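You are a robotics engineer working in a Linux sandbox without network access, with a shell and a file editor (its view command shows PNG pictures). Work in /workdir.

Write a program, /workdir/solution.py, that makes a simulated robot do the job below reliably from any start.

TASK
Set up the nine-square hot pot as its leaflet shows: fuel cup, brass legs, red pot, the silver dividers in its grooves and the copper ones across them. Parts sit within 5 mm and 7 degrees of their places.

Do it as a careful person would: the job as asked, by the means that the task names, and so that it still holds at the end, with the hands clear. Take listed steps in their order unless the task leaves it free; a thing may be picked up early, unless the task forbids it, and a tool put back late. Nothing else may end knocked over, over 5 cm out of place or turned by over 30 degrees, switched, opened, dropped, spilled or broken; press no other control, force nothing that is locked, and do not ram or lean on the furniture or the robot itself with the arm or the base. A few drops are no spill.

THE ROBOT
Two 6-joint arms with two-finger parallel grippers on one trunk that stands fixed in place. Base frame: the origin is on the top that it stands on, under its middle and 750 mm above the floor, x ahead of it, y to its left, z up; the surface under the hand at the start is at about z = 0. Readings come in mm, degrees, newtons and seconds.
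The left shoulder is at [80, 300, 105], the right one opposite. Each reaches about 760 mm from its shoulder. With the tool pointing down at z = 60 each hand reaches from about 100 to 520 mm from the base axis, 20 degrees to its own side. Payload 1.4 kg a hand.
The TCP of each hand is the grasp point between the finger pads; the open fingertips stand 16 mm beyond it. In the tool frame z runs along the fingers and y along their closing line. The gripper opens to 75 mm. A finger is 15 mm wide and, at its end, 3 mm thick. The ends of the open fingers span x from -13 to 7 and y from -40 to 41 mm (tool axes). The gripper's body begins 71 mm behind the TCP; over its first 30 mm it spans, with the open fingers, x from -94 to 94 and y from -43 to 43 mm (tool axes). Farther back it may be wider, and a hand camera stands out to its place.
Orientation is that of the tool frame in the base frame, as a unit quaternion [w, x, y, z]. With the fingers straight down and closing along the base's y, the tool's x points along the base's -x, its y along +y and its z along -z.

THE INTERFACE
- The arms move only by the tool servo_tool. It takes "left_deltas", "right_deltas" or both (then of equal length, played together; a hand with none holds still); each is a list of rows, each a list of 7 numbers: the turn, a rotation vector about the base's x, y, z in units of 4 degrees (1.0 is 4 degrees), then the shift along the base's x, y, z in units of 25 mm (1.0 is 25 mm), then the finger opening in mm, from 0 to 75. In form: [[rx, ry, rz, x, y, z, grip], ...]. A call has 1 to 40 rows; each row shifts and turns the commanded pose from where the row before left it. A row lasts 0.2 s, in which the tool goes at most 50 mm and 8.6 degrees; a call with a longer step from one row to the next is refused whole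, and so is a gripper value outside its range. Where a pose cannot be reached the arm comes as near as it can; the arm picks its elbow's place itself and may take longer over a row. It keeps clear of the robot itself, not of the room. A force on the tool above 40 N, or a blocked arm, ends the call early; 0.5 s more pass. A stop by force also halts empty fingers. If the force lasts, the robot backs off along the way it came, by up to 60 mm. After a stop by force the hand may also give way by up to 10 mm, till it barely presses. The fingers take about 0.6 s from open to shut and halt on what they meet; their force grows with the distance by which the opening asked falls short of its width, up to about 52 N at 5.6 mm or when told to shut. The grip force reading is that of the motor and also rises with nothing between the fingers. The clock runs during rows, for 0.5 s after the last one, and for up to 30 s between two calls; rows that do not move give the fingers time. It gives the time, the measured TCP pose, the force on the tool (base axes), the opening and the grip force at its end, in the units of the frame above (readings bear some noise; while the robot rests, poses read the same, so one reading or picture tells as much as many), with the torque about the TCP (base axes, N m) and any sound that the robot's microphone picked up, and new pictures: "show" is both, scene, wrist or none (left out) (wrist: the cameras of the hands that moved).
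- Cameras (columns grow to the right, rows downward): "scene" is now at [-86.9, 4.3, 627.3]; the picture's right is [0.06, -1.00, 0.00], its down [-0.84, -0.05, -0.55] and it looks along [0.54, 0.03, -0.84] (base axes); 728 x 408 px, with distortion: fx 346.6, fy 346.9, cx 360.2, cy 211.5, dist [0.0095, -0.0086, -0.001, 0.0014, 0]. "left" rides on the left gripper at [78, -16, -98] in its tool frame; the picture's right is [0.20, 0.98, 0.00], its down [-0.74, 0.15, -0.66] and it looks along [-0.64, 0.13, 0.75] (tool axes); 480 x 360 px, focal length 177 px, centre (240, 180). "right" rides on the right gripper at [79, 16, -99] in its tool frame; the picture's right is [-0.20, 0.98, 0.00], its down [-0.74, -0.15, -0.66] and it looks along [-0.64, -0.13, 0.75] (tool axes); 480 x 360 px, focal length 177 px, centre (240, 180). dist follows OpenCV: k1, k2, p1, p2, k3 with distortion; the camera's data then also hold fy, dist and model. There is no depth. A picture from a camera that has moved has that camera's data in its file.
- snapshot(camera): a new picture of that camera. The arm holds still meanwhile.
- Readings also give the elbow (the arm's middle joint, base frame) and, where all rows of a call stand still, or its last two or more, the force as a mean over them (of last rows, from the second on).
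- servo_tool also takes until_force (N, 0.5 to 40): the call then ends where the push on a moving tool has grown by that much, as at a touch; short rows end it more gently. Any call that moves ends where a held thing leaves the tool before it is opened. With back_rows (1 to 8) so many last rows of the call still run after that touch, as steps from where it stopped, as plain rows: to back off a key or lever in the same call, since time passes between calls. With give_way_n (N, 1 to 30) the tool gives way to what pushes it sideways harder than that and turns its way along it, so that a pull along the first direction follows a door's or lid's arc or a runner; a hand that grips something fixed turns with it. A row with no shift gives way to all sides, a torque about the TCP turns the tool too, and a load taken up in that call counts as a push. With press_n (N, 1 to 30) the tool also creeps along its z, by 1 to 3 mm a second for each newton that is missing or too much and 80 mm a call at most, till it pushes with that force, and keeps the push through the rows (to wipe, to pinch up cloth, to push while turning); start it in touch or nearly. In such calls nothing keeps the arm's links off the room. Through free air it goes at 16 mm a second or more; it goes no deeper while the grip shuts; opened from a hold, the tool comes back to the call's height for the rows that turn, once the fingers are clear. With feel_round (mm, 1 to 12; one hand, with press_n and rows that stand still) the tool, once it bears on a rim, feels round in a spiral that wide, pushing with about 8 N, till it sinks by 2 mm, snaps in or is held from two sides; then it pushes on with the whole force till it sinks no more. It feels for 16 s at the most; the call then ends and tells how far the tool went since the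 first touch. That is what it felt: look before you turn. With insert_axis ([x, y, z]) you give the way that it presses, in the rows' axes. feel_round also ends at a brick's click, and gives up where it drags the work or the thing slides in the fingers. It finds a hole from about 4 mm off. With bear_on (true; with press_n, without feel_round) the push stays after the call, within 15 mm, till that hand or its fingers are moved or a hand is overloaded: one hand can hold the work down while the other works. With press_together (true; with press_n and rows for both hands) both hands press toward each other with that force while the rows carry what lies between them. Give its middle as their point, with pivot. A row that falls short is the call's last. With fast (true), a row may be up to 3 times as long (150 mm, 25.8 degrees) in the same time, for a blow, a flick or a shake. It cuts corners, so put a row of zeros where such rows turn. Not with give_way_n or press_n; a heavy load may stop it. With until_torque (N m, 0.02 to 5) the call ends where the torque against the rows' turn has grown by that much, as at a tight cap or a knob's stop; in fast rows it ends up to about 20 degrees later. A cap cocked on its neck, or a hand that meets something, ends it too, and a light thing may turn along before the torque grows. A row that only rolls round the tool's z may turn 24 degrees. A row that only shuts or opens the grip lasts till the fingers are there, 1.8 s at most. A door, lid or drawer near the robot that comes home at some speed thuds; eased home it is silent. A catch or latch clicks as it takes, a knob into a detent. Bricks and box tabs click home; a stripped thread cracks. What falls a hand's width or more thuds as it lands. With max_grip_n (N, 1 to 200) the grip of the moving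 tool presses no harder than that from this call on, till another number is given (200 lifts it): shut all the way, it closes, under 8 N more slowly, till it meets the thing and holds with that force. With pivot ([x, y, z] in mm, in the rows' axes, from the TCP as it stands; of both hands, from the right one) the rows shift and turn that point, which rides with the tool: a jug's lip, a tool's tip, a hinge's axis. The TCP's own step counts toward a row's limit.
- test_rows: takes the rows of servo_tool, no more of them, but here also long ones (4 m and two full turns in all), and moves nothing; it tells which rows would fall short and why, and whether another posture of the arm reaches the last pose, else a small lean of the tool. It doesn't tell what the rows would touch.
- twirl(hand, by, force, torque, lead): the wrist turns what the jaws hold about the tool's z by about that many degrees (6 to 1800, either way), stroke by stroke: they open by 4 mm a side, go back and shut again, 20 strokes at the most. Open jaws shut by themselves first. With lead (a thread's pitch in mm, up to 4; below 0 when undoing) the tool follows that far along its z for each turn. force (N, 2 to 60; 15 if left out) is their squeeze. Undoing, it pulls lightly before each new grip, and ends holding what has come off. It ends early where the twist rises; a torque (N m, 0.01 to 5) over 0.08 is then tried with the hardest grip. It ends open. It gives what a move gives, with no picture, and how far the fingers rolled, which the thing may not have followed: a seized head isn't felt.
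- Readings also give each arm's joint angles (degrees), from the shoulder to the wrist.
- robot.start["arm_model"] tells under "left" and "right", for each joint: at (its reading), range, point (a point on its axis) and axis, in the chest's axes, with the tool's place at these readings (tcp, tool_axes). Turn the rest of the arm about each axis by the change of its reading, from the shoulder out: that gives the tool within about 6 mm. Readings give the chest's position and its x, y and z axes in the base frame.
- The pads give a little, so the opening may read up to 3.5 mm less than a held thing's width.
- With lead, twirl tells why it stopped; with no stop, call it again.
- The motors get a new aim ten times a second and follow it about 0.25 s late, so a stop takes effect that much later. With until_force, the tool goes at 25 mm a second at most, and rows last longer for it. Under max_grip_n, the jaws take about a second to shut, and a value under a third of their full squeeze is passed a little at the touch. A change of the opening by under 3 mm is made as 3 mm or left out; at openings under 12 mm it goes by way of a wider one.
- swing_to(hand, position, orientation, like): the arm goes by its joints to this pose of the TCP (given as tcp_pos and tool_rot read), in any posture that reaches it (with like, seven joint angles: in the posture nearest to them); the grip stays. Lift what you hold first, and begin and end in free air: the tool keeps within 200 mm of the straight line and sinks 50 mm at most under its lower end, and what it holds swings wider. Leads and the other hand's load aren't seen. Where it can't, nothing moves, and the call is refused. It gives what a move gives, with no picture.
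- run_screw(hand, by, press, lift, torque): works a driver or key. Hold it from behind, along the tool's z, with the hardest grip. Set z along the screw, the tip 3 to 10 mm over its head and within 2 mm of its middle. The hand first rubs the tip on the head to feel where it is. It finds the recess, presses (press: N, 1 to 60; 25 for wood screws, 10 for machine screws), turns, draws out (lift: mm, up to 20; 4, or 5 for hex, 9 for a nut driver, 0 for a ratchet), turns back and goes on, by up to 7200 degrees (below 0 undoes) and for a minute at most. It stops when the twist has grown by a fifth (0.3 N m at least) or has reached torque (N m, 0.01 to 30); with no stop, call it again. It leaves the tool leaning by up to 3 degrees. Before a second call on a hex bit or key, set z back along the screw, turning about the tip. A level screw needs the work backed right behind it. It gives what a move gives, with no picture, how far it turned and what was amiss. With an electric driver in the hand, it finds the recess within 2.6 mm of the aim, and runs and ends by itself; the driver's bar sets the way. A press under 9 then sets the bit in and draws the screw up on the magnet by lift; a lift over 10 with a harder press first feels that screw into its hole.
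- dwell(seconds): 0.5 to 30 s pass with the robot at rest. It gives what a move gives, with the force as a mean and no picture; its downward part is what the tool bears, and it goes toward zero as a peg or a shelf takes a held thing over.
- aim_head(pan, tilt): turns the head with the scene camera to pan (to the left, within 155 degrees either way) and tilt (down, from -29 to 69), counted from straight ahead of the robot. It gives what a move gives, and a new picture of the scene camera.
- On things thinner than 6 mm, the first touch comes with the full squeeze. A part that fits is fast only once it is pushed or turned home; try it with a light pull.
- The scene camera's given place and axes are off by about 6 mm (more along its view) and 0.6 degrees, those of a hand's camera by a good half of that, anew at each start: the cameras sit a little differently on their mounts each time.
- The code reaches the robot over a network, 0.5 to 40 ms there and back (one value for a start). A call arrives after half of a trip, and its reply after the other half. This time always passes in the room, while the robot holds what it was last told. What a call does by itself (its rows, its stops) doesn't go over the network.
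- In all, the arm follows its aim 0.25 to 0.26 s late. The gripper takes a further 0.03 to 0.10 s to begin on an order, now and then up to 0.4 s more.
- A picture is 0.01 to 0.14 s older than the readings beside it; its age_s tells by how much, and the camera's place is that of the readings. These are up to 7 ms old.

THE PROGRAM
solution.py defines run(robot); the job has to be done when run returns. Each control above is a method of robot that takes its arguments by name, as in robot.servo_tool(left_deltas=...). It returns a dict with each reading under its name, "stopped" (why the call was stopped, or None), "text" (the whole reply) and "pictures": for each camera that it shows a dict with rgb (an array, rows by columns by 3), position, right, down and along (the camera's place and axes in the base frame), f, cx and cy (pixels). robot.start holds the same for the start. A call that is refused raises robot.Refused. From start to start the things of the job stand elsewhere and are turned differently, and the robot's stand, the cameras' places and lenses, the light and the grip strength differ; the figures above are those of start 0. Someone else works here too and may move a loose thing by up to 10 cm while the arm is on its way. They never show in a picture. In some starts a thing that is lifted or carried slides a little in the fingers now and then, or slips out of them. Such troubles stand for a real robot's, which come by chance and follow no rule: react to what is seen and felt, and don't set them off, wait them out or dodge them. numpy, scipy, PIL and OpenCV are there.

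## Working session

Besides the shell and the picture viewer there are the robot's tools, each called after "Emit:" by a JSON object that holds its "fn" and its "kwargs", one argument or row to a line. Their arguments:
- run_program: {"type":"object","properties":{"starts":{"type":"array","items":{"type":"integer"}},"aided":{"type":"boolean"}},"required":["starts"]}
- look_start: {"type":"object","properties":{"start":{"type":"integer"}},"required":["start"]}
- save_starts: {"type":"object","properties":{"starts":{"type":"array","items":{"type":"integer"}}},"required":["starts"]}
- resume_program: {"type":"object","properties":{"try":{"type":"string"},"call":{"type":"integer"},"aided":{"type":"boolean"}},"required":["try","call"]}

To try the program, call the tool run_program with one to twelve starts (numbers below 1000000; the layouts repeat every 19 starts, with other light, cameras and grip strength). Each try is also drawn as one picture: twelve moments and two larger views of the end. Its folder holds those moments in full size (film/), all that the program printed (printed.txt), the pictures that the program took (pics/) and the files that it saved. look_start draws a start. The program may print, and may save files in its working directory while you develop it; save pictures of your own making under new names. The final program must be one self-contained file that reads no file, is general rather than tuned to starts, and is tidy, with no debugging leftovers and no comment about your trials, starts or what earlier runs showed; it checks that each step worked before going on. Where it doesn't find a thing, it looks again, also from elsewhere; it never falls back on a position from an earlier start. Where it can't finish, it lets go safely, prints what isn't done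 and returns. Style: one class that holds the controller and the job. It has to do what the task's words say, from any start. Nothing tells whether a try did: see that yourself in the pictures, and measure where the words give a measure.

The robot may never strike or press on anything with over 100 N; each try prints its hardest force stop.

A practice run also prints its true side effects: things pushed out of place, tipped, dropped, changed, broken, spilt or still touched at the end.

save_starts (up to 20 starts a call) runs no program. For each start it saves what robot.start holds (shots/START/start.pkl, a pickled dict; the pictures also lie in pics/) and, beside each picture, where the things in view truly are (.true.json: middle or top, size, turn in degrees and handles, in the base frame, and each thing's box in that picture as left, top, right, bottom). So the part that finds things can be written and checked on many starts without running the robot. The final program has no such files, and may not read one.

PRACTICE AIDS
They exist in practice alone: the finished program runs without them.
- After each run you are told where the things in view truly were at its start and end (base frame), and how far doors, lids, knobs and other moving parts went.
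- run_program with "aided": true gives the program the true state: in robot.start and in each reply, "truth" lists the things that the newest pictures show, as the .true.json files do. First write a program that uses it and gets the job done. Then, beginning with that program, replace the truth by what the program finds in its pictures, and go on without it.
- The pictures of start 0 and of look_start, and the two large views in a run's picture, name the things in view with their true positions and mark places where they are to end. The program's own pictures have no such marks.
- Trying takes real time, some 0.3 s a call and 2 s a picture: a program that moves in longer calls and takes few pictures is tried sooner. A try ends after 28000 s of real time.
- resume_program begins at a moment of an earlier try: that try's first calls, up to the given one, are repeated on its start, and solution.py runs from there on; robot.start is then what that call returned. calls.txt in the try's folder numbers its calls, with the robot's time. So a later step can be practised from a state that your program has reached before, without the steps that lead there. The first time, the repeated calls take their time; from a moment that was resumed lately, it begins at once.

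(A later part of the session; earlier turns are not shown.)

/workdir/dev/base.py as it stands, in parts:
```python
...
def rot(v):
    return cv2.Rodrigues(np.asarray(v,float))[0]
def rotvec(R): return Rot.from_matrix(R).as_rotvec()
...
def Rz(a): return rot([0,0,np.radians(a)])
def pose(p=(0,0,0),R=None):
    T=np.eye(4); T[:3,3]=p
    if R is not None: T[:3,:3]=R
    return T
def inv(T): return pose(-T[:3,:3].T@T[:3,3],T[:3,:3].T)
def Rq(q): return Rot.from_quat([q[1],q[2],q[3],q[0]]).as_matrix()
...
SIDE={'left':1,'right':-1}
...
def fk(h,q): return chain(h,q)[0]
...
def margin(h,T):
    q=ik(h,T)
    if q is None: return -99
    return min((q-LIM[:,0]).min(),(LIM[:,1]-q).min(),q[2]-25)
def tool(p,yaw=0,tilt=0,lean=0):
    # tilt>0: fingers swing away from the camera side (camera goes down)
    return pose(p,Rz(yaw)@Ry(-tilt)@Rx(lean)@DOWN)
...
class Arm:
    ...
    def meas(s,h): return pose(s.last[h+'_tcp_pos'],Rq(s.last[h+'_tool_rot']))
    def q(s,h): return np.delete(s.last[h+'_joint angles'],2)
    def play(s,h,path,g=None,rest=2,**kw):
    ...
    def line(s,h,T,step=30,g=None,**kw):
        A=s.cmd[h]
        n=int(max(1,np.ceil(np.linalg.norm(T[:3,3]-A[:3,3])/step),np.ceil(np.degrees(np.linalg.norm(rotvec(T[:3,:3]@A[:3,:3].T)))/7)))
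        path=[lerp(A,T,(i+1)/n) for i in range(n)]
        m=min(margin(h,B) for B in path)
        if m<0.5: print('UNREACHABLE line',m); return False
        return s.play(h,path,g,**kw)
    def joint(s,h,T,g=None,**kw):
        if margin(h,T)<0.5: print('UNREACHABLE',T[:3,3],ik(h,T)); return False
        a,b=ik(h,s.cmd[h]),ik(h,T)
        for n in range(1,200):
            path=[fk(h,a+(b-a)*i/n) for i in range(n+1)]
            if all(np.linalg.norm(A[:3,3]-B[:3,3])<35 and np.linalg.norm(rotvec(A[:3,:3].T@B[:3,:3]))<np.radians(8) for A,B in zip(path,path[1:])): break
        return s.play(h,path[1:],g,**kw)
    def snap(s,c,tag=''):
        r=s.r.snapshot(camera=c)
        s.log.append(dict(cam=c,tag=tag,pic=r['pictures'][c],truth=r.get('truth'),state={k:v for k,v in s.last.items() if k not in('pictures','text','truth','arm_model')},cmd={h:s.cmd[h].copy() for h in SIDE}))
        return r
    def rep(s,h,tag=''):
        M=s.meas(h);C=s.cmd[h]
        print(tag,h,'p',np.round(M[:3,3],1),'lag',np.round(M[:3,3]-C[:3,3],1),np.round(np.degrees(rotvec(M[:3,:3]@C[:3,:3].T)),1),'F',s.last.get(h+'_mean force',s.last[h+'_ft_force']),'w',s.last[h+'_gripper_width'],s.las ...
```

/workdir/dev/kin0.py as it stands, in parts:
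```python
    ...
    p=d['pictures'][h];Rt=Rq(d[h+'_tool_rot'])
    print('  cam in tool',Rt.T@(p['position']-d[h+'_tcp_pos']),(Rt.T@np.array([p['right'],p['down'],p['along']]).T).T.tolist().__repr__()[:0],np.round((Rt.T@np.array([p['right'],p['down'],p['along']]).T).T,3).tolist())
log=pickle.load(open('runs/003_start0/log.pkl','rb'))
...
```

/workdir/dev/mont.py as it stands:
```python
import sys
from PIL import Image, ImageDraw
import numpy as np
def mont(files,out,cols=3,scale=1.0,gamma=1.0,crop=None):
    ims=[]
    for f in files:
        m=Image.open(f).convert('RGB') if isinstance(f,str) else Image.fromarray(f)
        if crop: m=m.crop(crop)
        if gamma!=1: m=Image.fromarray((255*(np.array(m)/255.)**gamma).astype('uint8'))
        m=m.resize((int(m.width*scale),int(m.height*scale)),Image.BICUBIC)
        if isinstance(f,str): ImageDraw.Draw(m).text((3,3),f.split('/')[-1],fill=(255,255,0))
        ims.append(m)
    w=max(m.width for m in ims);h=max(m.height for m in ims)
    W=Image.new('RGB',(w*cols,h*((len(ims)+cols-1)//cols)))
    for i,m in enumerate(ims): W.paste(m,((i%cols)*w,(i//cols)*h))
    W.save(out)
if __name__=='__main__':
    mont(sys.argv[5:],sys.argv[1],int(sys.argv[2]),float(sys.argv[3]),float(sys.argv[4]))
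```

```bash
cd /workdir; cat > dev/e2.py <<'E'
def run(robot):
    A=Arm(robot)
    T={}
    for t in robot.start['truth']: T.setdefault(t['name'],[]).append(t)
    pl=np.array(T['cast iron stove plate'][0]['centre']); pot=np.array(T['red hot pot'][0]['centre']); rk=np.array(T['blue drying rack'][0]['centre']);cup=np.array(T['fuel cup'][0]['centre'])
    def view(h,tgt,yaw,tilt,d,tag,lean=0,zmin=50):
        R=tool([0,0,0],yaw,tilt,lean)[:3,:3]
        ray=np.array([-np.sin(np.radians(18)),0,np.cos(np.radians(18))])
        p=np.array(tgt,float)-R@(np.array([79,-16*SIDE[h],-99])+d*ray)
        P=pose(p,R)
        if p[2]<zmin or margin(h,P)<1: print('skip',tag,yaw,tilt,d,p,margin(h,P));return
        if A.joint(h,P): A.snap(h,tag)
    A.joint('right',tool([250,-380,220],0,20))
    A.snap('right','grip75')
    for g in (40,20,7,0):
        A.play('right',[],g,rest=5);A.snap('right','grip%d'%g)
    A.play('right',[],75,rest=4)
    A.joint('left',tool([300,330,200],0,20))
    A.snap('left','grip75')
    for g in (40,20,7,0):
        A.play('left',[],g,rest=5);A.snap('left','grip%d'%g)
    A.play('left',[],75,rest=4)
    c=[pot[0],pot[1],40]
    for yaw,tilt,d in [(0,0,220),(0,20,230),(40,10,210),(80,0,200),(0,-15,190),(-40,10,210),(-80,0,200),(-110,10,210),(0,40,260)]: view('left',c,yaw,tilt,d,'pot',zmin=95)
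    A.joint('left',tool([300,230,200],-30,20))
    c=[pl[0],pl[1],15]
    for yaw,tilt,d in [(-45,20,300),(-45,0,230),(0,0,180),(30,0,170),(-45,0,160),(-90,0,170),(-130,0,170),(-130,25,200),(-60,30,200),(-45,-15,170),(0,25,200)]: view('left',c,yaw,tilt,d,'plate',zmin=55)
    A.joint('left',tool([300,130,150],-30,20))
    for yaw,tilt,d in [(-30,10,190),(20,20,200),(-70,10,190)]: view('left',cup,yaw,tilt,d,'cup',zmin=70)
    A.joint('left',tool([300,200,200],-30,20))
    A.joint('left',tool([230,330,220],0,20))
    c=[rk[0],rk[1],40]
    for yaw,tilt,d in [(0,15,270),(0,30,270),(45,15,240),(90,0,220),(90,20,260),(-45,15,240),(-90,0,220),(-90,20,260),(0,45,320)]: view('right',c,yaw,tilt,d,'rack',zmin=125)
    c=[rk[0]+70,rk[1],70]
    for yaw,tilt,d in [(0,20,200),(40,20,200),(-40,20,200),(90,0,190)]: view('right',c,yaw,tilt,d,'rack',zmin=125)
    A.joint('right',tool([300,-130,200],30,20))
    c=[pl[0],pl[1],15]
    for yaw,tilt,d in [(45,20,300),(45,0,230),(0,0,180),(-30,0,170),(45,0,160),(90,0,170),(130,0,170),(130,25,200),(60,30,200),(45,-15,170),(0,25,200)]: view('right',c,yaw,tilt,d,'plate',zmin=55)
    # gripper seen by the other hand
    A.joint('right',tool([300,-60,150],0,20))
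    A.joint('left',tool([300,130,230],-90,60))
    for yaw,tilt in [(0,20),(60,20),(120,10),(-40,0)]:
        A.joint('right',tool([300,-90,150],yaw,tilt)); A.snap('left','other'); A.snap('scene','other')
    pickle.dump(A.log,open('log.pkl','wb'))
E
cat dev/base.py dev/e2.py > solution.py; cat > dev/fake.py <<'E'
import sys,pickle,json,importlib.util,numpy as np
sys.path.insert(0,'/workdir/dev')
import base as b
class R:
    def __init__(s,n):
        s.start=pickle.load(open(f'/workdir/shots/{n}/start.pkl','rb'))
        s.start['truth']=json.load(open(f'/workdir/shots/{n}/pics/000_scene.true.json'))['things']
        s.T={h:b.pose(s.start[h+'_tcp_pos'],b.Rq(s.start[h+'_tool_rot'])) for h in b.SIDE};s.n=0
    def servo_tool(s,left_deltas=None,right_deltas=None,**k):
        d=dict(s.start)
        for h,rows in(('left',left_deltas),('right',right_deltas)):
            for r in rows or []:
                s.T[h]=b.pose(s.T[h][:3,3]+25*np.array(r[3:6]),b.rot(np.radians(4*np.array(r[:3])))@s.T[h][:3,:3])
            d[h+'_tcp_pos']=s.T[h][:3,3];q=b.Rot.from_matrix(s.T[h][:3,:3]).as_quat();d[h+'_tool_rot']=q[[3,0,1,2]]
        return d
    def snapshot(s,camera): s.n+=1; return s.start
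sp=importlib.util.spec_from_file_location('sol','/workdir/solution.py');m=importlib.util.module_from_spec(sp);sp.loader.exec_module(m)
import os;os.chdir('/tmp')
r=R(int(sys.argv[1]));m.run(r);print(r.n,'pictures')
E
python3 dev/fake.py 17
```

```text
skip pot 0 -15 190 [360.74122313 307.         113.66625024] -3.57600317892701
skip plate -45 -15 170 [279.86224584  22.76517116  68.69365954] -2.466314196532508
skip rack 90 20 260 [ 313.         -287.97627235  178.8728178 ] -1.2379699333601621
skip rack -90 20 260 [ 281.         -184.02372765  178.8728178 ] -11.13929622116747
skip rack 0 45 320 [ 137.74291931 -252.          171.13482429] -22.45173560627002
skip plate 45 0 230 [255.9183014   35.2908844  134.74299875] -3.424518749655604
skip plate 45 -15 170 [279.86224584  59.23482884  68.69365954] -99
58 pictures
```

Emit:
{"fn": "run_program", "kwargs": {
  "starts": [17],
  "aided": true
}}

```text
start 17: the program ran to its end; ended at 149 s after 121 calls; force stops 0; side effects: none; picture: runs/004_start17/film.png
truly, at the start (base frame, mm): cast iron stove plate middle [239.0, 41.0, 14.0], turned 73.0 degrees; fuel cup middle [439.0, 116.0, 19.0], turned -77.0 degrees; brass stove leg middle [346.0, -284.0, 54.0], turned -91.0 degrees; brass stove leg middle [349.0, -192.0, 54.0], turned -91.0 degrees; brass stove leg middle [389.0, -285.0, 54.0], turned -91.0 degrees; brass stove leg middle [392.0, -193.0, 54.0], turned -91.0 degrees; red hot pot middle [320.0, 291.0, 32.0], turned -2.0 degrees; silver divider middle [203.0, -234.0, 34.0], turned -91.0 degrees; silver divider middle [238.0, -235.0, 34.0], turned -91.0 degrees; copper divider middle [273.0, -236.0, 34.0], turned -91.0 degrees; copper divider middle [308.0, -236.0, 34.0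], turned -91.0 degrees; blue drying rack middle [297.0, -236.0, 11.0], turned -91.0 degrees; end board middle [294.0, -445.0, 24.0], turned -90.0 degrees; square dish middle [387.0, 478.0, 14.0], turned -84.0 degrees; grooved side board middle [390.0, -495.0, 29.0], turned -90.0 degrees; grooved side board middle [342.0, -495.0, 29.0], turned -90.0 degrees
truly, at the end (base frame, mm): cast iron stove plate middle [239.0, 41.0, 14.0], turned 73.0 degrees; fuel cup middle [439.0, 116.0, 19.0], turned -77.0 degrees; brass stove leg middle [346.0, -284.0, 54.0], turned -91.0 degrees; brass stove leg middle [349.0, -192.0, 54.0], turned -91.0 degrees; brass stove leg middle [389.0, -285.0, 54.0], turned -91.0 degrees; brass stove leg middle [392.0, -193.0, 54.0], turned -91.0 degrees; red hot pot middle [320.0, 291.0, 32.0], turned -2.0 degrees; silver divider middle [203.0, -234.0, 34.0], turned -91.0 degrees; silver divider middle [238.0, -235.0, 34.0], turned -91.0 degrees; copper divider middle [273.0, -236.0, 34.0], turned -91.0 degrees; copper divider middle [308.0, -236.0, 34.0], turned -91.0 degrees; blue drying rack middle [297.0, -236.0, 11.0], turned -91.0 degrees; hot pot leaflet middle [626.0, 71.0, 133.0], turned -94.0 degrees; end board middle [294.0, -445.0, 24.0], turned -90.0 degrees; square dish middle [387.0, 478.0, 14.0], turned -84.0 degrees; small triangular dish middle [257.0, 492.0, 14.0], turned -170.0 degrees
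skip pot 0 -15 190 [360.74122313 307.         113.66625024] -3.57600317892701
skip plate -45 -15 170 [279.86224584  22.76517116  68.69365954] -2.466314196532508
skip rack 90 20 260 [ 313.         -287.97627235  178.8728178 ] -1.2379699333601621
skip rack -90 20 260 [ 281.         -184.02372765  178.8728178 ] -11.13929622116747
skip rack 0 45 320 [ 137.74291931 -252.          171.13482429] -22.45173560627002
skip plate 45 0 230 [255.9183014   35.2908844  134.74299875] -3.424518749655604
skip plate 45 -15 170 [279.86224584  59.23482884  68.69365954] -99
```

```bash
cd /workdir; python3 - <<'E'
import pickle,sys
sys.path.insert(0,'dev')
from mont import mont
L=pickle.load(open('runs/004_start17/log.pkl','rb'))
print([(i,e['cam'][0],e['tag']) for i,e in enumerate(L)])
o=[e for e in L if e['tag']=='other']
mont([e['pic']['rgb'] for e in o if e['cam']=='left'],'dev/a.png',2,1.4,0.6)
o=[e for e in L if e['tag']=='plate']
mont([o[i]['pic']['rgb'] for i in (4,7)],'dev/b.png',1,3,0.5,crop=(40,0,440,190))
E
```

```text
[(0, 'r', 'grip75'), (1, 'r', 'grip40'), (2, 'r', 'grip20'), (3, 'r', 'grip7'), (4, 'r', 'grip0'), (5, 'l', 'grip75'), (6, 'l', 'grip40'), (7, 'l', 'grip20'), (8, 'l', 'grip7'), (9, 'l', 'grip0'), (10, 'l', 'pot'), (11, 'l', 'pot'), (12, 'l', 'pot'), (13, 'l', 'pot'), (14, 'l', 'pot'), (15, 'l', 'pot'), (16, 'l', 'pot'), (17, 'l', 'pot'), (18, 'l', 'plate'), (19, 'l', 'plate'), (20, 'l', 'plate'), (21, 'l', 'plate'), (22, 'l', 'plate'), (23, 'l', 'plate'), (24, 'l', 'plate'), (25, 'l', 'plate'), (26, 'l', 'plate'), (27, 'l', 'plate'), (28, 'l', 'cup'), (29, 'l', 'cup'), (30, 'l', 'cup'), (31, 'r', 'rack'), (32, 'r', 'rack'), (33, 'r', 'rack'), (34, 'r', 'rack'), (35, 'r', 'rack'), (36, 'r', 'rack'), (37, 'r', 'rack'), (38, 'r', 'rack'), (39, 'r', 'rack'), (40, 'r',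 'rack'), (41, 'r', 'plate'), (42, 'r', 'plate'), (43, 'r', 'plate'), (44, 'r', 'plate'), (45, 'r', 'plate'), (46, 'r', 'plate'), (47, 'r', 'plate'), (48, 'r', 'plate'), (49, 'r', 'plate'), (50, 'l', 'other'), (51, 's', 'other'), (52, 'l', 'other'), (53, 's', 'other'), (54, 'l', 'other'), (55, 's', 'other'), (56, 'l', 'other'), (57, 's', 'other')]
```

View /workdir/dev/a.png

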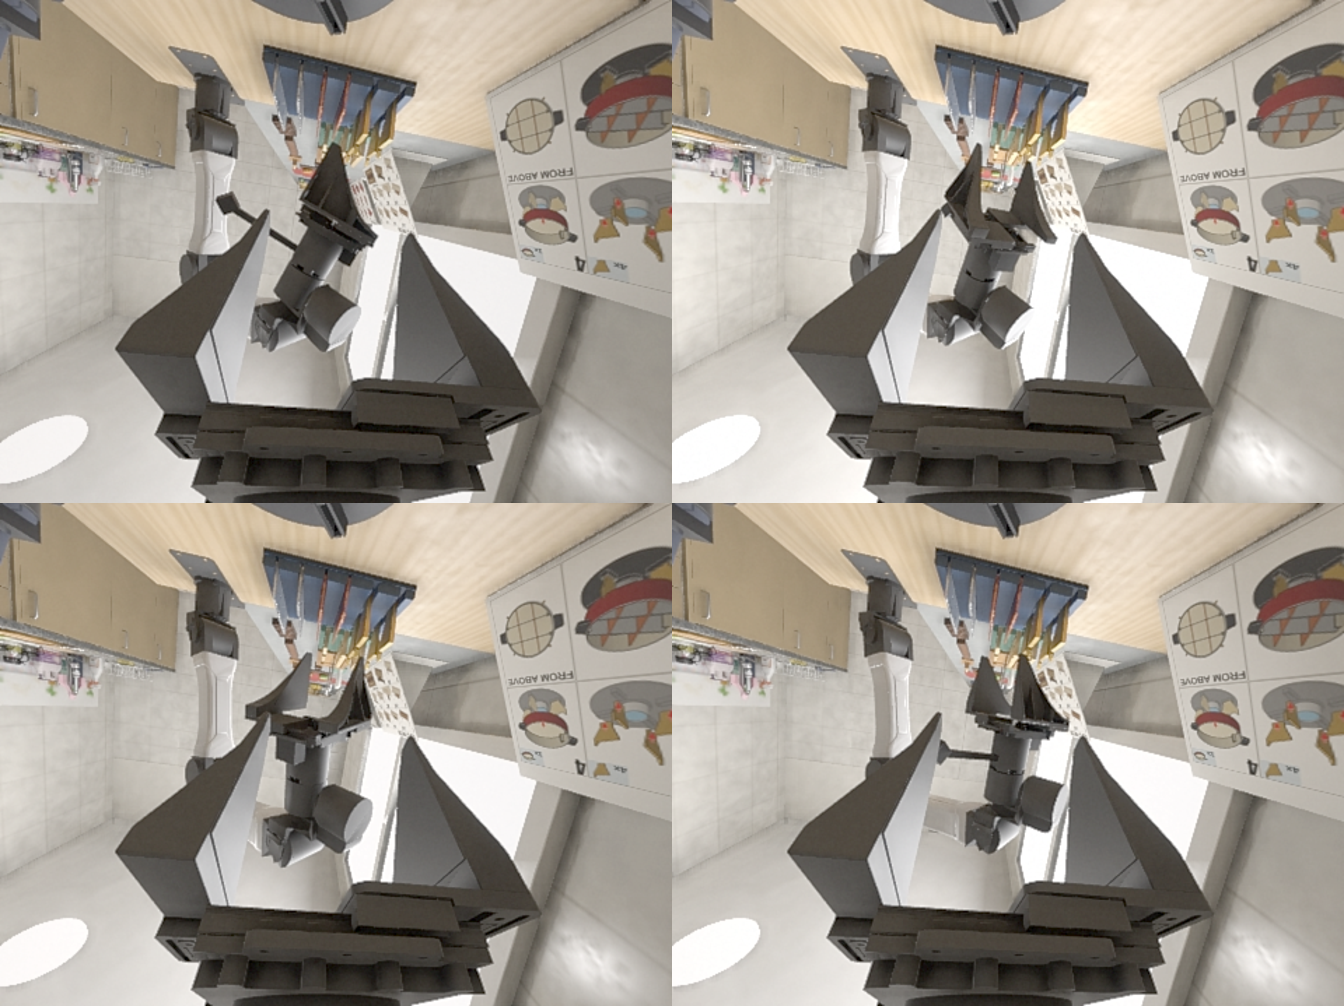

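View /workdir/dev/b.png

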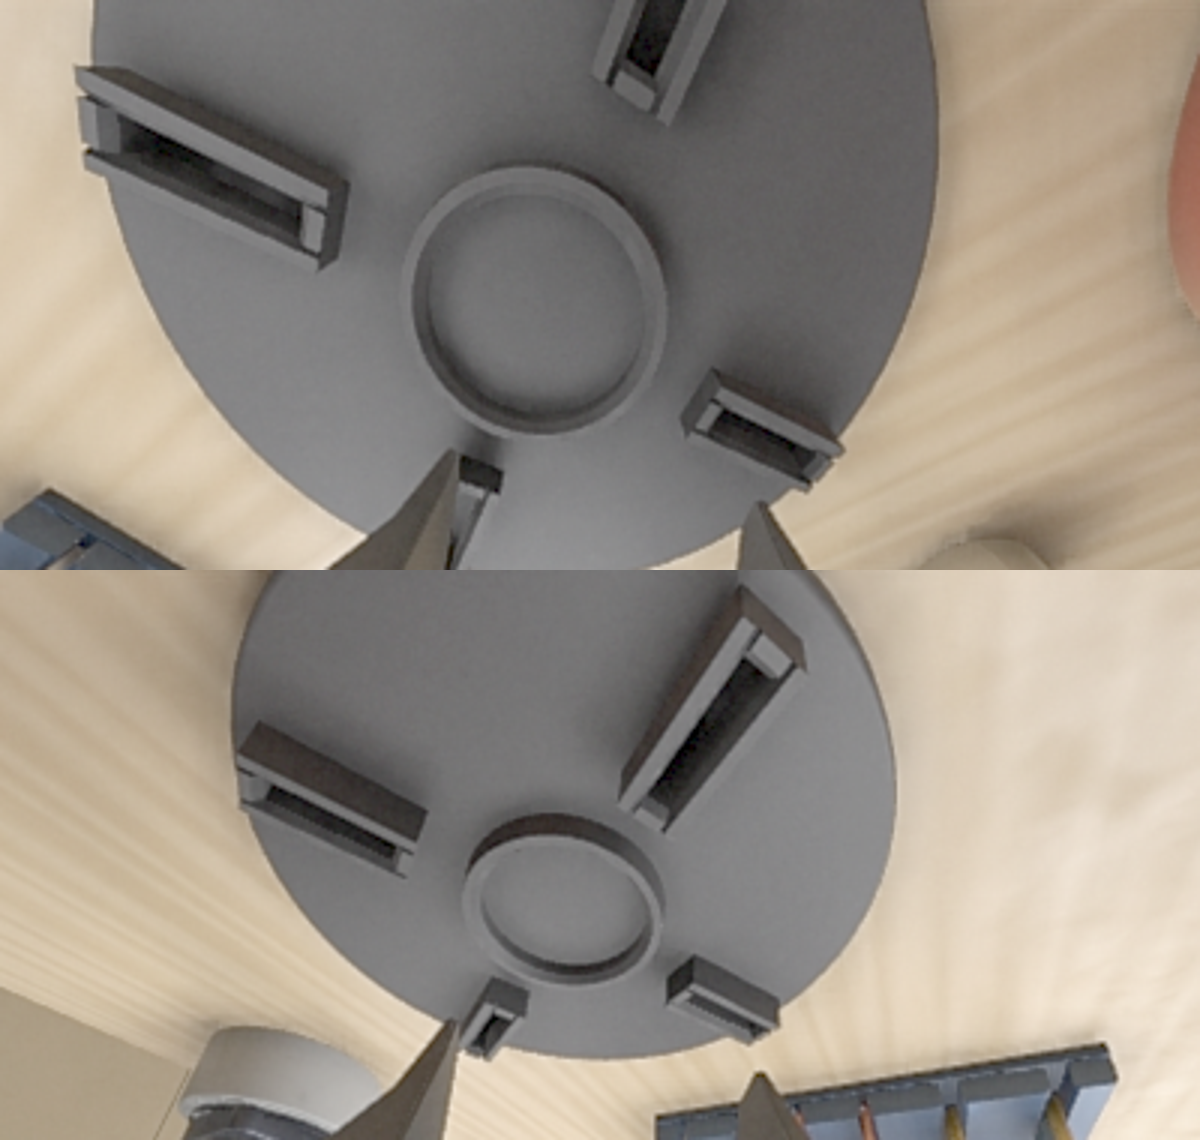

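```bash
cd /workdir; cat > dev/vis.py <<'E'
from base import *
from types import SimpleNamespace as NS
from scipy.spatial import ConvexHull
from scipy.ndimage import gaussian_filter1d
np.set_printoptions(precision=2,suppress=True,linewidth=170)
def apply(T,P): return P@T[:3,:3].T+T[:3,3]
def circle(r,z,n=48,a0=0):
    a=np.linspace(0,2*np.pi,n+1)+a0;r=r*(1+(np.pi/n)**2/3)
    return np.c_[r*np.cos(a),r*np.sin(a),np.full(n+1,z)]
def hull(P):
    E=ConvexHull(P).equations
    return E[np.unique(np.round(E,3),axis=0,return_index=True)[1]]
def shape(lines,solids,counts=None,piece=9.):
    segs=[(a,b) for L in lines for a,b in zip(np.asarray(L,float)[:-1],np.asarray(L,float)[1:])]
    lid=[i for i,L in enumerate(lines) for _ in range(len(L)-1)]
    if counts is None: counts=[max(1,int(round(np.linalg.norm(b-a)/piece))) for a,b in segs]
    E=np.array([[a+(b-a)*i/n,a+(b-a)*(i+1)/n] for (a,b),n in zip(segs,counts) for i in range(n)]).reshape(-1,2,3)
    return NS(edges=E,counts=counts,solids=[hull(np.asarray(s,float)) for s in solids],line=np.repeat(lid,counts))
def view(pic):
    T=pose(pic['position'],np.array([pic['right'],pic['down'],pic['along']]).T)
    U,_,V=np.linalg.svd(T[:3,:3]);T[:3,:3]=U@V
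    rgb=pic['rgb']
    return NS(T=T,f=np.array([pic['f'],pic.get('fy',pic['f'])]),c=np.array([pic['cx'],pic['cy']])-(0.5 if 'dist' not in pic else 0.5),dist=np.array(pic.get('dist',np.zeros(5))),rgb=rgb,img=np.sqrt(rgb.astype('f4')+6))
def project(v,P):
    x=P[...,0]/np.maximum(P[...,2],1);y=P[...,1]/np.maximum(P[...,2],1)
    k1,k2,p1,p2,_=v.dist
    r=np.minimum(x*x+y*y,3);k=1+k1*r+k2*r*r
    return np.stack([x*k+2*p1*x*y+p2*(r+2*x*x),y*k+2*p2*x*y+p1*(r+2*y*y)],-1)*v.f+v.c
def blocked(P,C,solids,shrink=0.3):
    out=np.zeros(len(P),bool)
    for E in solids:
        a=P@E[:,:3].T+E[:,3]+shrink;b=E[:,:3]@C+E[:,3]+shrink
        t=a/np.where(np.abs(a-b)<1e-9,1e-9,a-b)
        lo=np.where(a>0,np.where(b>0,2,t),0).max(1);hi=np.where((b>0)&(a<=0),t,1).min(1)
        out|=lo<hi
    return out
def visible(v,C,sh,T,others):
    E=sh.edges;P=np.concatenate([E[:,0]*.8+E[:,1]*.2,E[:,0]*.2+E[:,1]*.8]);W=apply(T,P)
    Q=apply(inv(C),W);u=project(v,Q);H,Wd=v.img.shape[:2]
    ok=(Q[:,2]>20)&(u[:,0]>3)&(u[:,1]>3)&(u[:,0]<Wd-4)&(u[:,1]<H-4)
    for s,S,k in [(sh,T,0.3)]+others:
        I=inv(S);ok[ok]=~blocked(apply(I,W[ok]),apply(I,C[:3,3]),s.solids,k)
    return ok[:len(E)]&ok[len(E):]
def profiles(v,U,R):
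    d=U[:,1]-U[:,0];L=np.linalg.norm(d,axis=1);t=d/L[:,None];n=np.c_[-t[:,1],t[:,0]]
    s=np.linspace(-.4,.4,7);o=np.arange(-R-1,R+1.01,.5)
    G=(U.mean(1)[:,None,None]+d[:,None,None]*s[None,:,None,None]+n[:,None,None]*o[None,None,:,None]).astype('f4').reshape(len(U),-1,2)
    I=cv2.remap(v.img,G,None,cv2.INTER_CUBIC,borderMode=cv2.BORDER_REPLICATE).reshape(len(U),7,len(o),3).mean(1)
    g=np.linalg.norm(I[:,2:]-I[:,:-2],axis=2)
    return n,L,o[1:-1],g
def peaks(o,g,thr):
    a,b,c=g[:,:-2],g[:,1:-1],g[:,2:]
    m=(b>a)&(b>=c)&(b>thr)
    x=o[1:-1]+.25*(a-c)/np.minimum(a-2*b+c,-1e-6)
    return np.where(m,x,1e3),np.where(m,b,0)
def nudge(T,d): return pose(T[:3,3]+d[:3],rot(d[3:])@T[:3,:3])
def box(x0,x1,y0,y1,z0,z1): return np.array([[x,y,z] for x in(x0,x1) for y in(y0,y1) for z in(z0,z1)],float)
def gripper(w):
    S=[box(-88,6,-48,48,-105,-68),box(-76,-12,-32,32,-200,-100)]
    for s in(1,-1):
        y=lambda a:s*(w/2+a)
        S.append(np.array([[x,y(a),z] for x,a,z in[(5,0,17),(5,3,17),(-8,0,17),(-8,3,17),(7,0,-72),(7,30,-72),(7,30,-55),(-88,0,-72),(-88,30,-72),(-60,0,-40)]]))
    return shape([],S)
def draw(v,C,items,scale=3,crop=None,gamma=.6,pts=None):
    im=(255*(v.rgb/255.)**gamma).astype('uint8');im=cv2.resize(im,None,fx=scale,fy=scale,interpolation=cv2.INTER_CUBIC)
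    ov=im.copy()
    for sh,T,ok in items:
        U=project(v,apply(inv(C)@T,sh.edges[ok]))
        for a,b in U:
            a,b=a*.85+b*.15,a*.15+b*.85
            cv2.line(ov,tuple(int(x) for x in ((a+.5)*scale-.5)*8),tuple(int(x) for x in ((b+.5)*scale-.5)*8),(0,255,0),1,cv2.LINE_AA,3)
    im=cv2.addWeighted(im,.3,ov,.7,0)
    if crop: im=im[crop[1]*scale:crop[3]*scale,crop[0]*scale:crop[2]*scale]
    return im
def tile(ims,out,cols):
    w=max(m.shape[1] for m in ims);h=max(m.shape[0] for m in ims)
    W=np.zeros((h*((len(ims)+cols-1)//cols),w*cols,3),'uint8')
    for i,m in enumerate(ims): W[(i//cols)*h:(i//cols)*h+m.shape[0],(i%cols)*w:(i%cols)*w+m.shape[1]]=m
    cv2.imwrite(out,W[...,::-1])
def state_pose(st,h): return fk(h,np.delete(st[h+'_joint angles'],2))
def entry(e):
    v=view(e['pic']);v.e=e;v.h=e['cam'];v.T0=v.T.copy()
    if v.h!='scene':
        v.H=pose(e['state'][v.h+'_tcp_pos'],Rq(e['state'][v.h+'_tool_rot']));v.M=inv(v.H)@v.T
        v.grip=gripper(e['state'][v.h+'_gripper_width'])
    return v
def occ(v): return [(v.grip,v.T@inv(v.M),-2.)] if v.h!='scene' else []
def coarse(v,sh,T,sig=(6,6,6,.05,.05,.05),thr=.25):
    rng=np.random.default_rng(0);sig=np.array(sig)
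    for R,sm,k in((26,2.5,1),(12,1.5,.4),(6,.8,.15)):
        ok=visible(v,v.T,sh,T,occ(v));E=apply(T,sh.edges[ok]);U=project(v,apply(inv(v.T),E))
        keep=np.linalg.norm(U[:,1]-U[:,0],axis=1)>2;E=E[keep];U=U[keep]
        n,L,o,g=profiles(v,U,R);r=gaussian_filter1d(g/(g+.8),sm*2,axis=1)*np.minimum(L/8,1)[:,None]
        M=E.mean(1);u0=project(v,apply(inv(v.T),M))
        # parameters: shift and turn of the camera about the object
        def mv(d):
            c=M.mean(0);return pose(c+d[:3])@pose((0,0,0),rot(d[3:]))@pose(-c)@v.T
        def mv2(d): return nudge(v.T,d)
        f=mv2 if k==1 else mv
        s=sig*k if k==1 else np.array([12,12,12,.08,.08,.08])*k
        J=np.stack([((project(v,apply(inv(f(np.eye(6)[i]*s[i]*.01)),M))-u0)*n).sum(1)*100 for i in range(6)],1)
        mu=np.zeros(6);Cv=np.eye(6)
        for it in range(8):
            X=rng.multivariate_normal(mu,Cv,1500);idx=np.clip(np.round((X@J.T-o[0])*2).astype(int),0,len(o)-1)
            sc=r[np.arange(len(r)),idx].sum(1)-.15*(X**2).sum(1);B=X[np.argsort(-sc)[:60]];mu=B.mean(0);Cv=np.cov(B.T)*1.5
        v.T=f(mu*s)
def bundle(views,build,par,free,T,iters=6,sig0=1.5,thr=.2,camfree=True,verbose=True,campri=(8,8,8,.1,.1,.1),parpri=5.):
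    par=dict(par);sh=build(par);counts=sh.counts;par0=dict(par)
    for it in range(iters):
        sg=max(.45,sig0*.7**it);sh=build(par,counts)
        dE=[(build({**par,k:par[k]+.01},counts,False).edges-sh.edges)/.01 for k in free]
        N=len(free)+6*len(views);H=np.zeros((N,N));b=np.zeros(N);stat=[];allr=[];alll=[]
        for vi,v in enumerate(views):
            ok=visible(v,v.T,sh,T,occ(v));I=inv(v.T)@T;U=project(v,apply(I,sh.edges))
            ok&=np.linalg.norm(U[:,1]-U[:,0],axis=1)>2;v.ok=ok
            n,L,o,g=profiles(v,U[ok],4);x,st=peaks(o,g,thr)
            w=st/(st+.5)*np.exp(-.5*(x/sg/1.5)**2);k=w.argmax(1);i=np.arange(len(k));r=x[i,k];w=w[i,k]*np.minimum(L/8,1);r[w<1e-6]=0
            M=sh.edges[ok].mean(1);u0=project(v,apply(I,M))
            J=np.zeros((len(M),N))
            for j,d in enumerate(dE): J[:,j]=((project(v,apply(I,M+.01*d[ok].mean(1)))-u0)*n).sum(1)/.01
            j0=len(free)+6*vi
            for j in range(6): J[:,j0+j]=((project(v,apply(inv(nudge(v.T,np.eye(6)[j]*1e-4))@T,M))-u0)*n).sum(1)/1e-4
            H+=J.T@(J*w[:,None])/.16;b+=J.T@(w*r)/.16
            pr=1/np.array(campri if camfree else [1e-5]*6)**2;H[j0:j0+6,j0:j0+6]+=np.diag(pr);b[j0:j0+6]-=pr*np.r_[v.T[:3,3]-v.T0[:3,3],rotvec(v.T[:3,:3]@v.T0[:3,:3].T)]
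            stat.append((int(ok.sum()),round(float((w>.15).mean()),2),round(float(np.sqrt((w*r*r).sum()/w.sum())),2)))
        for j,k in enumerate(free): H[j,j]+=1/parpri**2;b[j]-=(par[k]-par0[k])/parpri**2
        d=np.linalg.solve(H,b)
        for j,k in enumerate(free): par[k]+=d[j]
        for vi,v in enumerate(views): v.T=nudge(v.T,d[len(free)+6*vi:][:6])
    sd=np.sqrt(np.diag(np.linalg.inv(H)))
    if verbose: print(stat);print(' '.join(f'{k}={par[k]:.2f}({sd[j]:.2f})' for j,k in enumerate(free)))
    return par
def ortho(views,O,ex,ey,xr,yr,res=6,occl=None,gamma=.6,grid=10):
    xs=np.arange(xr[0],xr[1],1/res);ys=np.arange(yr[1],yr[0],-1/res);X,Y=np.meshgrid(xs,ys)
    P=np.array(O)+X[...,None]*np.array(ex)+Y[...,None]*np.array(ey);acc=[]
    for v in views:
        u=project(v,apply(inv(v.T),P)).astype('f4')
        im=cv2.remap((255*(v.rgb/255.)**gamma).astype('f4'),u,None,cv2.INTER_CUBIC,borderMode=cv2.BORDER_CONSTANT,borderValue=(np.nan,)*3);acc.append(im)
    im=np.nan_to_num(np.nanmedian(acc,0)).clip(0,255).astype('uint8')
    for x in range(int(np.ceil(xr[0]/grid))*grid,int(xr[1]),grid):
        cv2.putText(im,str(x),(int((x-xr[0])*res)-8,12),0,.35,(255,255,0))
        for y in range(int(np.ceil(yr[0]/grid))*grid,int(yr[1]),grid):
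            cv2.circle(im,(int((x-xr[0])*res),int((yr[1]-y)*res)),1,(255,0,255),-1)
    for y in range(int(np.ceil(yr[0]/grid))*grid,int(yr[1]),grid): cv2.putText(im,str(y),(0,int((yr[1]-y)*res)+4),0,.35,(255,255,0))
    return im
E
cat > dev/models.py <<'E'
from vis import *
PL=dict(R=103,t=8,ro=33,ri=29,rh=16,rl=13,s0=52,s1=98,sw=8,sh=27,i0=56,i1=94,iw=4,sl=24,yaw=0)
def plate(p,counts=None,solid=True):
    p=NS(**p);L=[circle(p.R,p.t,64),circle(p.R,0,64),circle(p.ro,p.t,24),circle(p.ro,p.rh,24),circle(p.ri,p.rl,24),circle(p.ri,p.t,24)];S=[np.r_[circle(p.R,0,24),circle(p.R,p.t,24)]]
    a,b,c,d=circle(p.ro,p.t,12),circle(p.ro,p.rh,12),circle(p.ri,p.rl,12),circle(p.ri,p.t,12)
    S+=[np.r_[a[i:i+2],b[i:i+2],c[i:i+2],d[i:i+2]] for i in range(12)]
    def rect(x0,x1,w,z): return np.array([[x0,-w,z],[x1,-w,z],[x1,w,z],[x0,w,z],[x0,-w,z]],float)
    for k in range(4):
        Q=Rz(45+90*k+p.yaw).T
        top,foot,mouth=rect(p.s0,p.s1,p.sw,p.sh)@Q,rect(p.s0,p.s1,p.sw,p.t)@Q,rect(p.i0,p.i1,p.iw,p.sl)@Q
        low=rect(p.i0,p.i1,p.iw,p.t)@Q
        L+=[top,foot,mouth]+[[top[i],foot[i]] for i in range(4)]
        S+=[np.r_[top[i:i+2],foot[i:i+2],mouth[i:i+2],low[i:i+2]] for i in range(4)]
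    return shape(L,S if solid else [],counts)
E
cat > dev/t2.py <<'E'
from models import *
L=pickle.load(open('/workdir/runs/004_start17/log.pkl','rb'))
V=[entry(e) for e in L if e['tag']=='plate']
T=pose([239,41,0],Rz(73));sh=plate(PL)
for v in V: coarse(v,sh,T)
p=bundle(V,plate,PL,['t','ro','ri','rh','rl','s0','s1','sw','i0','i1','iw','sl'],T,iters=10,sig0=2.5)
sh=plate(p)
tile([draw(v,v.T,[(sh,T,visible(v,v.T,sh,T,occ(v)))],2,(100,0,400,190)) for v in V[0:19:2]][:9],'/workdir/dev/a.png',3)
for v in V:
    Ht=v.T@inv(v.M);print(v.h,Ht[:3,3]-v.H[:3,3],np.degrees(rotvec(Ht[:3,:3]@v.H[:3,:3].T)))
E
cd dev; time python3 t2.py
```

```text
[(288, 0.96, 0.41), (236, 0.93, 0.34), (222, 0.88, 0.36), (206, 0.9, 0.36), (195, 0.85, 0.36), (224, 0.92, 0.37), (202, 0.89, 0.35), (246, 0.89, 0.36), (245, 0.91, 0.38), (233, 0.92, 0.42), (287, 0.91, 0.36), (203, 0.91, 0.33), (224, 0.89, 0.36), (202, 0.95, 0.34), (179, 0.91, 0.38), (205, 0.91, 0.37), (226, 0.94, 0.38), (234, 0.88, 0.34), (242, 0.93, 0.36)]
t=12.21(0.06) ro=33.12(0.02) ri=29.89(0.03) rh=20.75(0.07) rl=13.24(0.10) s0=52.02(0.03) s1=96.52(0.05) sw=7.55(0.02) i0=55.07(0.06) i1=96.33(0.08) iw=4.29(0.02) sl=27.50(0.06)
left [ 3.51  3.08 -3.55] [ 3.2   0.32 -3.2 ]
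left [ 6.    0.27 -5.98] [ 2.52  1.55 -3.31]
left [ 4.22  1.4  -6.17] [ 2.54  1.79 -2.95]
left [ 4.13  1.57 -6.36] [ 2.64  2.01 -2.8 ]
left [ 3.02  0.77 -5.94] [ 3.41 -0.08 -2.45]
left [ 2.65  0.74 -6.9 ] [ 3.26 -0.35 -2.7 ]
left [ 3.09  1.68 -7.98] [ 3.42 -0.27 -3.01]
left [ 0.86 -0.1  -6.07] [ 1.87 -0.28 -2.94]
left [ 5.15  1.85 -8.13] [ 2.91 -0.07 -3.01]
left [ 5.94  3.12 -6.43] [ 4.12  0.58 -2.42]
right [2.13 9.22 1.17] [ 1.09 -0.34  3.63]
right [ 6.53  5.86 -4.24] [1.47 0.15 2.95]
right [ 1.91 -0.11 -4.24] [ 2.34 -1.66  3.02]
right [ 5.84  9.53 -5.42] [1.71 0.68 2.73]
right [-0.08 14.4  -6.04] [0.45 0.8  2.29]
right [-9.85 12.18 -5.86] [ 0.62 -1.33  2.2 ]
right [-8.49 10.88  0.42] [ 1.53 -1.92  2.05]
right [ 0.02 12.11  1.74] [ 0.15 -1.71  1.84]
right [ 4.94  5.28 -0.83] [ 0.22 -0.06  2.69]
real	0m3.983s
user	0m7.100s
sys	0m0.286s
```

View /workdir/dev/a.png

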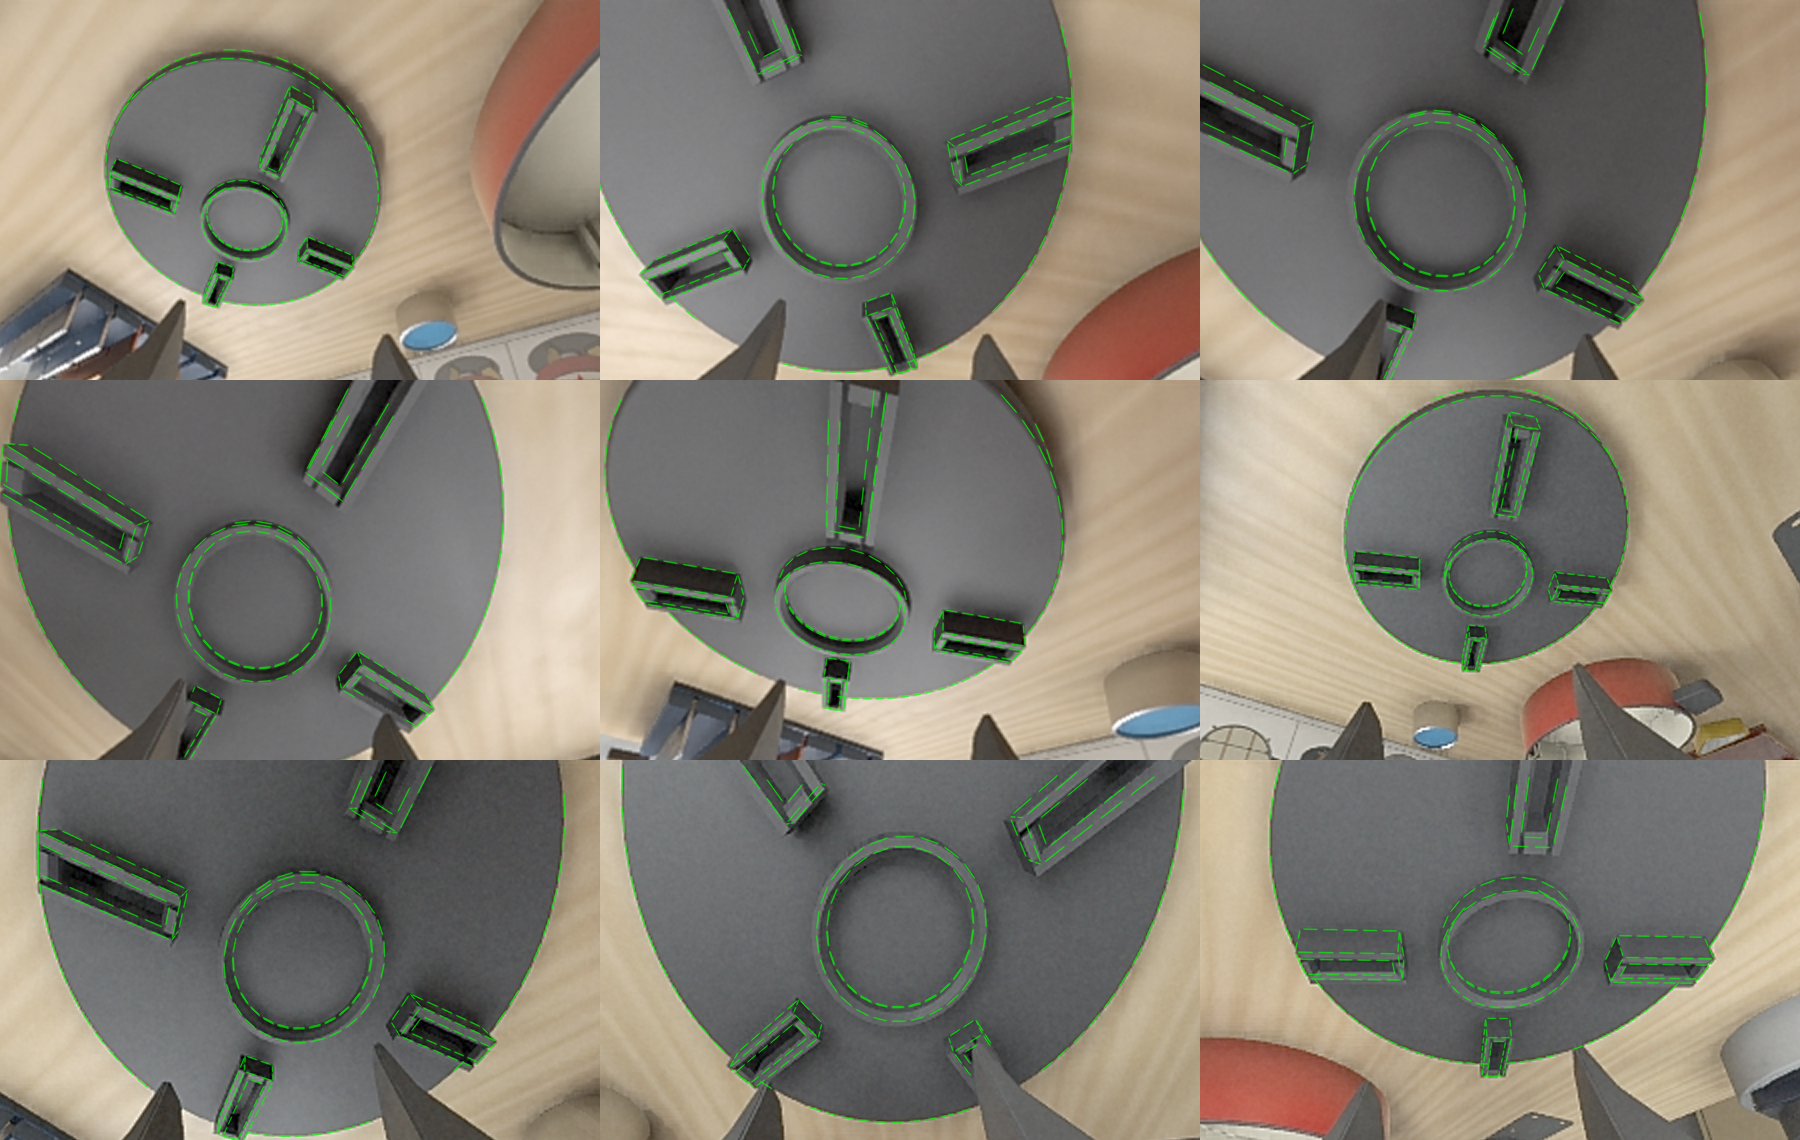

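```bash
cd /workdir/dev; cat >> vis.py <<'E'
def tomo(views,Ts,segf,ar,br,res=10,use=None):
    """segf(a,b)->(...,k,2,3) pieces for grids a,b"""
    A,B=np.meshgrid(np.arange(ar[0],ar[1],1/res*2),np.arange(br[1],br[0],-1/res*2));E0=segf(A,B)
    acc=np.zeros(A.shape);cnt=np.zeros(A.shape)+1e-6
    for v in views:
        im=cv2.resize(v.img,None,fx=3,fy=3,interpolation=cv2.INTER_CUBIC)
        gx=cv2.Sobel(im,cv2.CV_32F,1,0,ksize=3)*3/8;gy=cv2.Sobel(im,cv2.CV_32F,0,1,ksize=3)*3/8
        for T in Ts:
          for k in range(E0.shape[2]):
            E=apply(inv(v.T)@T,E0[:,:,k]);c=apply(T,E0[E0.shape[0]//2,E0.shape[1]//2,k].mean(0))
            if any(blocked(apply(inv(S),c[None]),apply(inv(S),v.T[:3,3]),s.solids,q)[0] for s,S,q in occ(v)): continue
            if use is not None and not use(v,T,c): continue
            U=project(v,E);d=U[:,:,1]-U[:,:,0];L=np.linalg.norm(d,axis=-1);n=np.stack([-d[...,1],d[...,0]],-1)/L[...,None]
            m=U.mean(2);ok=(m[...,0]>3)&(m[...,1]>3)&(m[...,0]<v.img.shape[1]-4)&(m[...,1]<v.img.shape[0]-4)&(E[...,0,2]>20)
            if not ok.all(): continue
            g=0
            for s in np.linspace(-.5,.5,7):
                u=((m+s*d+.5)*3-.5).astype('f4');g=g+cv2.remap(gx,u,None,cv2.INTER_LINEAR)*n[...,:1]+cv2.remap(gy,u,None,cv2.INTER_LINEAR)*n[...,1:]
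            g=np.linalg.norm(g/7,axis=-1);w=min(1,L.mean()/8)*(200/E[...,2].mean())**2;acc+=w*g/(g+.6);cnt+=w
    S=acc/cnt
    from scipy.ndimage import maximum_filter
    pk=np.argwhere((S==maximum_filter(S,7))&(S>S.min()+.45*(S.max()-S.min())))
    print(sorted([(round(float(A[i,j]),1),round(float(B[i,j]),1),round(float(S[i,j]),2)) for i,j in pk],key=lambda x:-x[2])[:12])
    im=cv2.applyColorMap((255*((S-S.min())/(S.max()-S.min()))**1.5).astype('uint8'),cv2.COLORMAP_INFERNO)[...,::-1].copy()
    im=cv2.resize(im,None,fx=2,fy=2)
    for x in range(int(np.ceil(ar[0]/5))*5,int(ar[1]),5):
        cv2.putText(im,str(x),(int((x-ar[0])*res)-8,12),0,.35,(0,255,255))
        for y in range(int(np.ceil(br[0]/5))*5,int(br[1]),5): cv2.circle(im,(int((x-ar[0])*res),int((br[1]-y)*res)),1,(0,255,255),-1)
    for y in range(int(np.ceil(br[0]/5))*5,int(br[1]),5): cv2.putText(im,str(y),(0,int((br[1]-y)*res)+4),0,.35,(0,255,255))
    return im
def along(axis,spans):
    def f(A,B):
        o=[]
        for a,b in spans:
            e=[]
            for t in(a,b):
                c=[A,B];c.insert(axis,np.full(A.shape,float(t)));e.append(np.stack(c,-1))
            o.append(np.stack(e,-2))
        return np.stack(o,2)
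    return f
def rings(angs,da=8):
    def f(A,B): return np.stack([np.stack([np.stack([A*np.cos(np.radians(t)),A*np.sin(np.radians(t)),B],-1) for t in(a-da/2,a+da/2)],-2) for a in angs],2)
    return f
E
cat >> t2.py <<'E'
Ts=[T@pose(R=Rz(45+90*k)) for k in range(4)]
tile([tomo(V,Ts,along(0,[(62,74),(74,86)]),(-14,14),(5,38)),tomo(V,Ts,along(1,[(-3,3)]),(45,65),(5,38)),tomo(V,Ts,along(1,[(-3,3)]),(85,108),(5,38)),tomo(V,[T],rings(range(0,360,20)),(22,40),(5,38)),tomo(V,[T],rings(range(0,360,30),4),(92,112),(-5,28))],'/workdir/dev/a.png',5)
E
python3 t2.py | tail -5
```

```text
[(7.6, 27.0, 0.78), (-7.6, 27.0, 0.77), (3.8, 29.2, 0.67), (4.2, 27.2, 0.66), (-6.2, 22.6, 0.64), (-5.6, 32.2, 0.63), (-4.4, 27.4, 0.63), (-3.8, 28.8, 0.62), (4.8, 34.8, 0.61), (4.8, 33.4, 0.61), (2.8, 26.0, 0.61), (2.0, 23.4, 0.61)]
[(52.8, 26.4, 0.73), (54.4, 28.8, 0.69), (52.6, 31.6, 0.64), (55.0, 23.8, 0.61), (49.6, 30.4, 0.59), (54.0, 23.2, 0.59), (49.8, 28.6, 0.58), (51.4, 29.0, 0.57), (52.6, 29.0, 0.57), (56.6, 26.2, 0.55), (49.2, 35.4, 0.53), (51.6, 12.8, 0.52)]
[(96.0, 28.2, 0.82), (99.0, 24.2, 0.74), (93.0, 28.2, 0.71), (98.8, 22.0, 0.71), (99.6, 20.6, 0.71), (100.4, 18.8, 0.71), (89.8, 26.6, 0.64), (95.0, 26.0, 0.63), (103.0, 11.8, 0.63), (90.0, 34.2, 0.62), (89.2, 28.2, 0.61), (101.6, 14.6, 0.61)]
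[(33.0, 20.8, 0.64), (33.8, 11.2, 0.56), (34.4, 22.8, 0.53), (34.0, 14.8, 0.52), (29.4, 14.6, 0.51), (32.6, 7.2, 0.51), (32.6, 15.2, 0.5), (30.0, 18.2, 0.49), (30.6, 25.8, 0.46), (31.0, 29.2, 0.45), (27.8, 19.6, 0.45), (28.2, 18.0, 0.45)]
[(103.0, 12.4, 0.89)]
```

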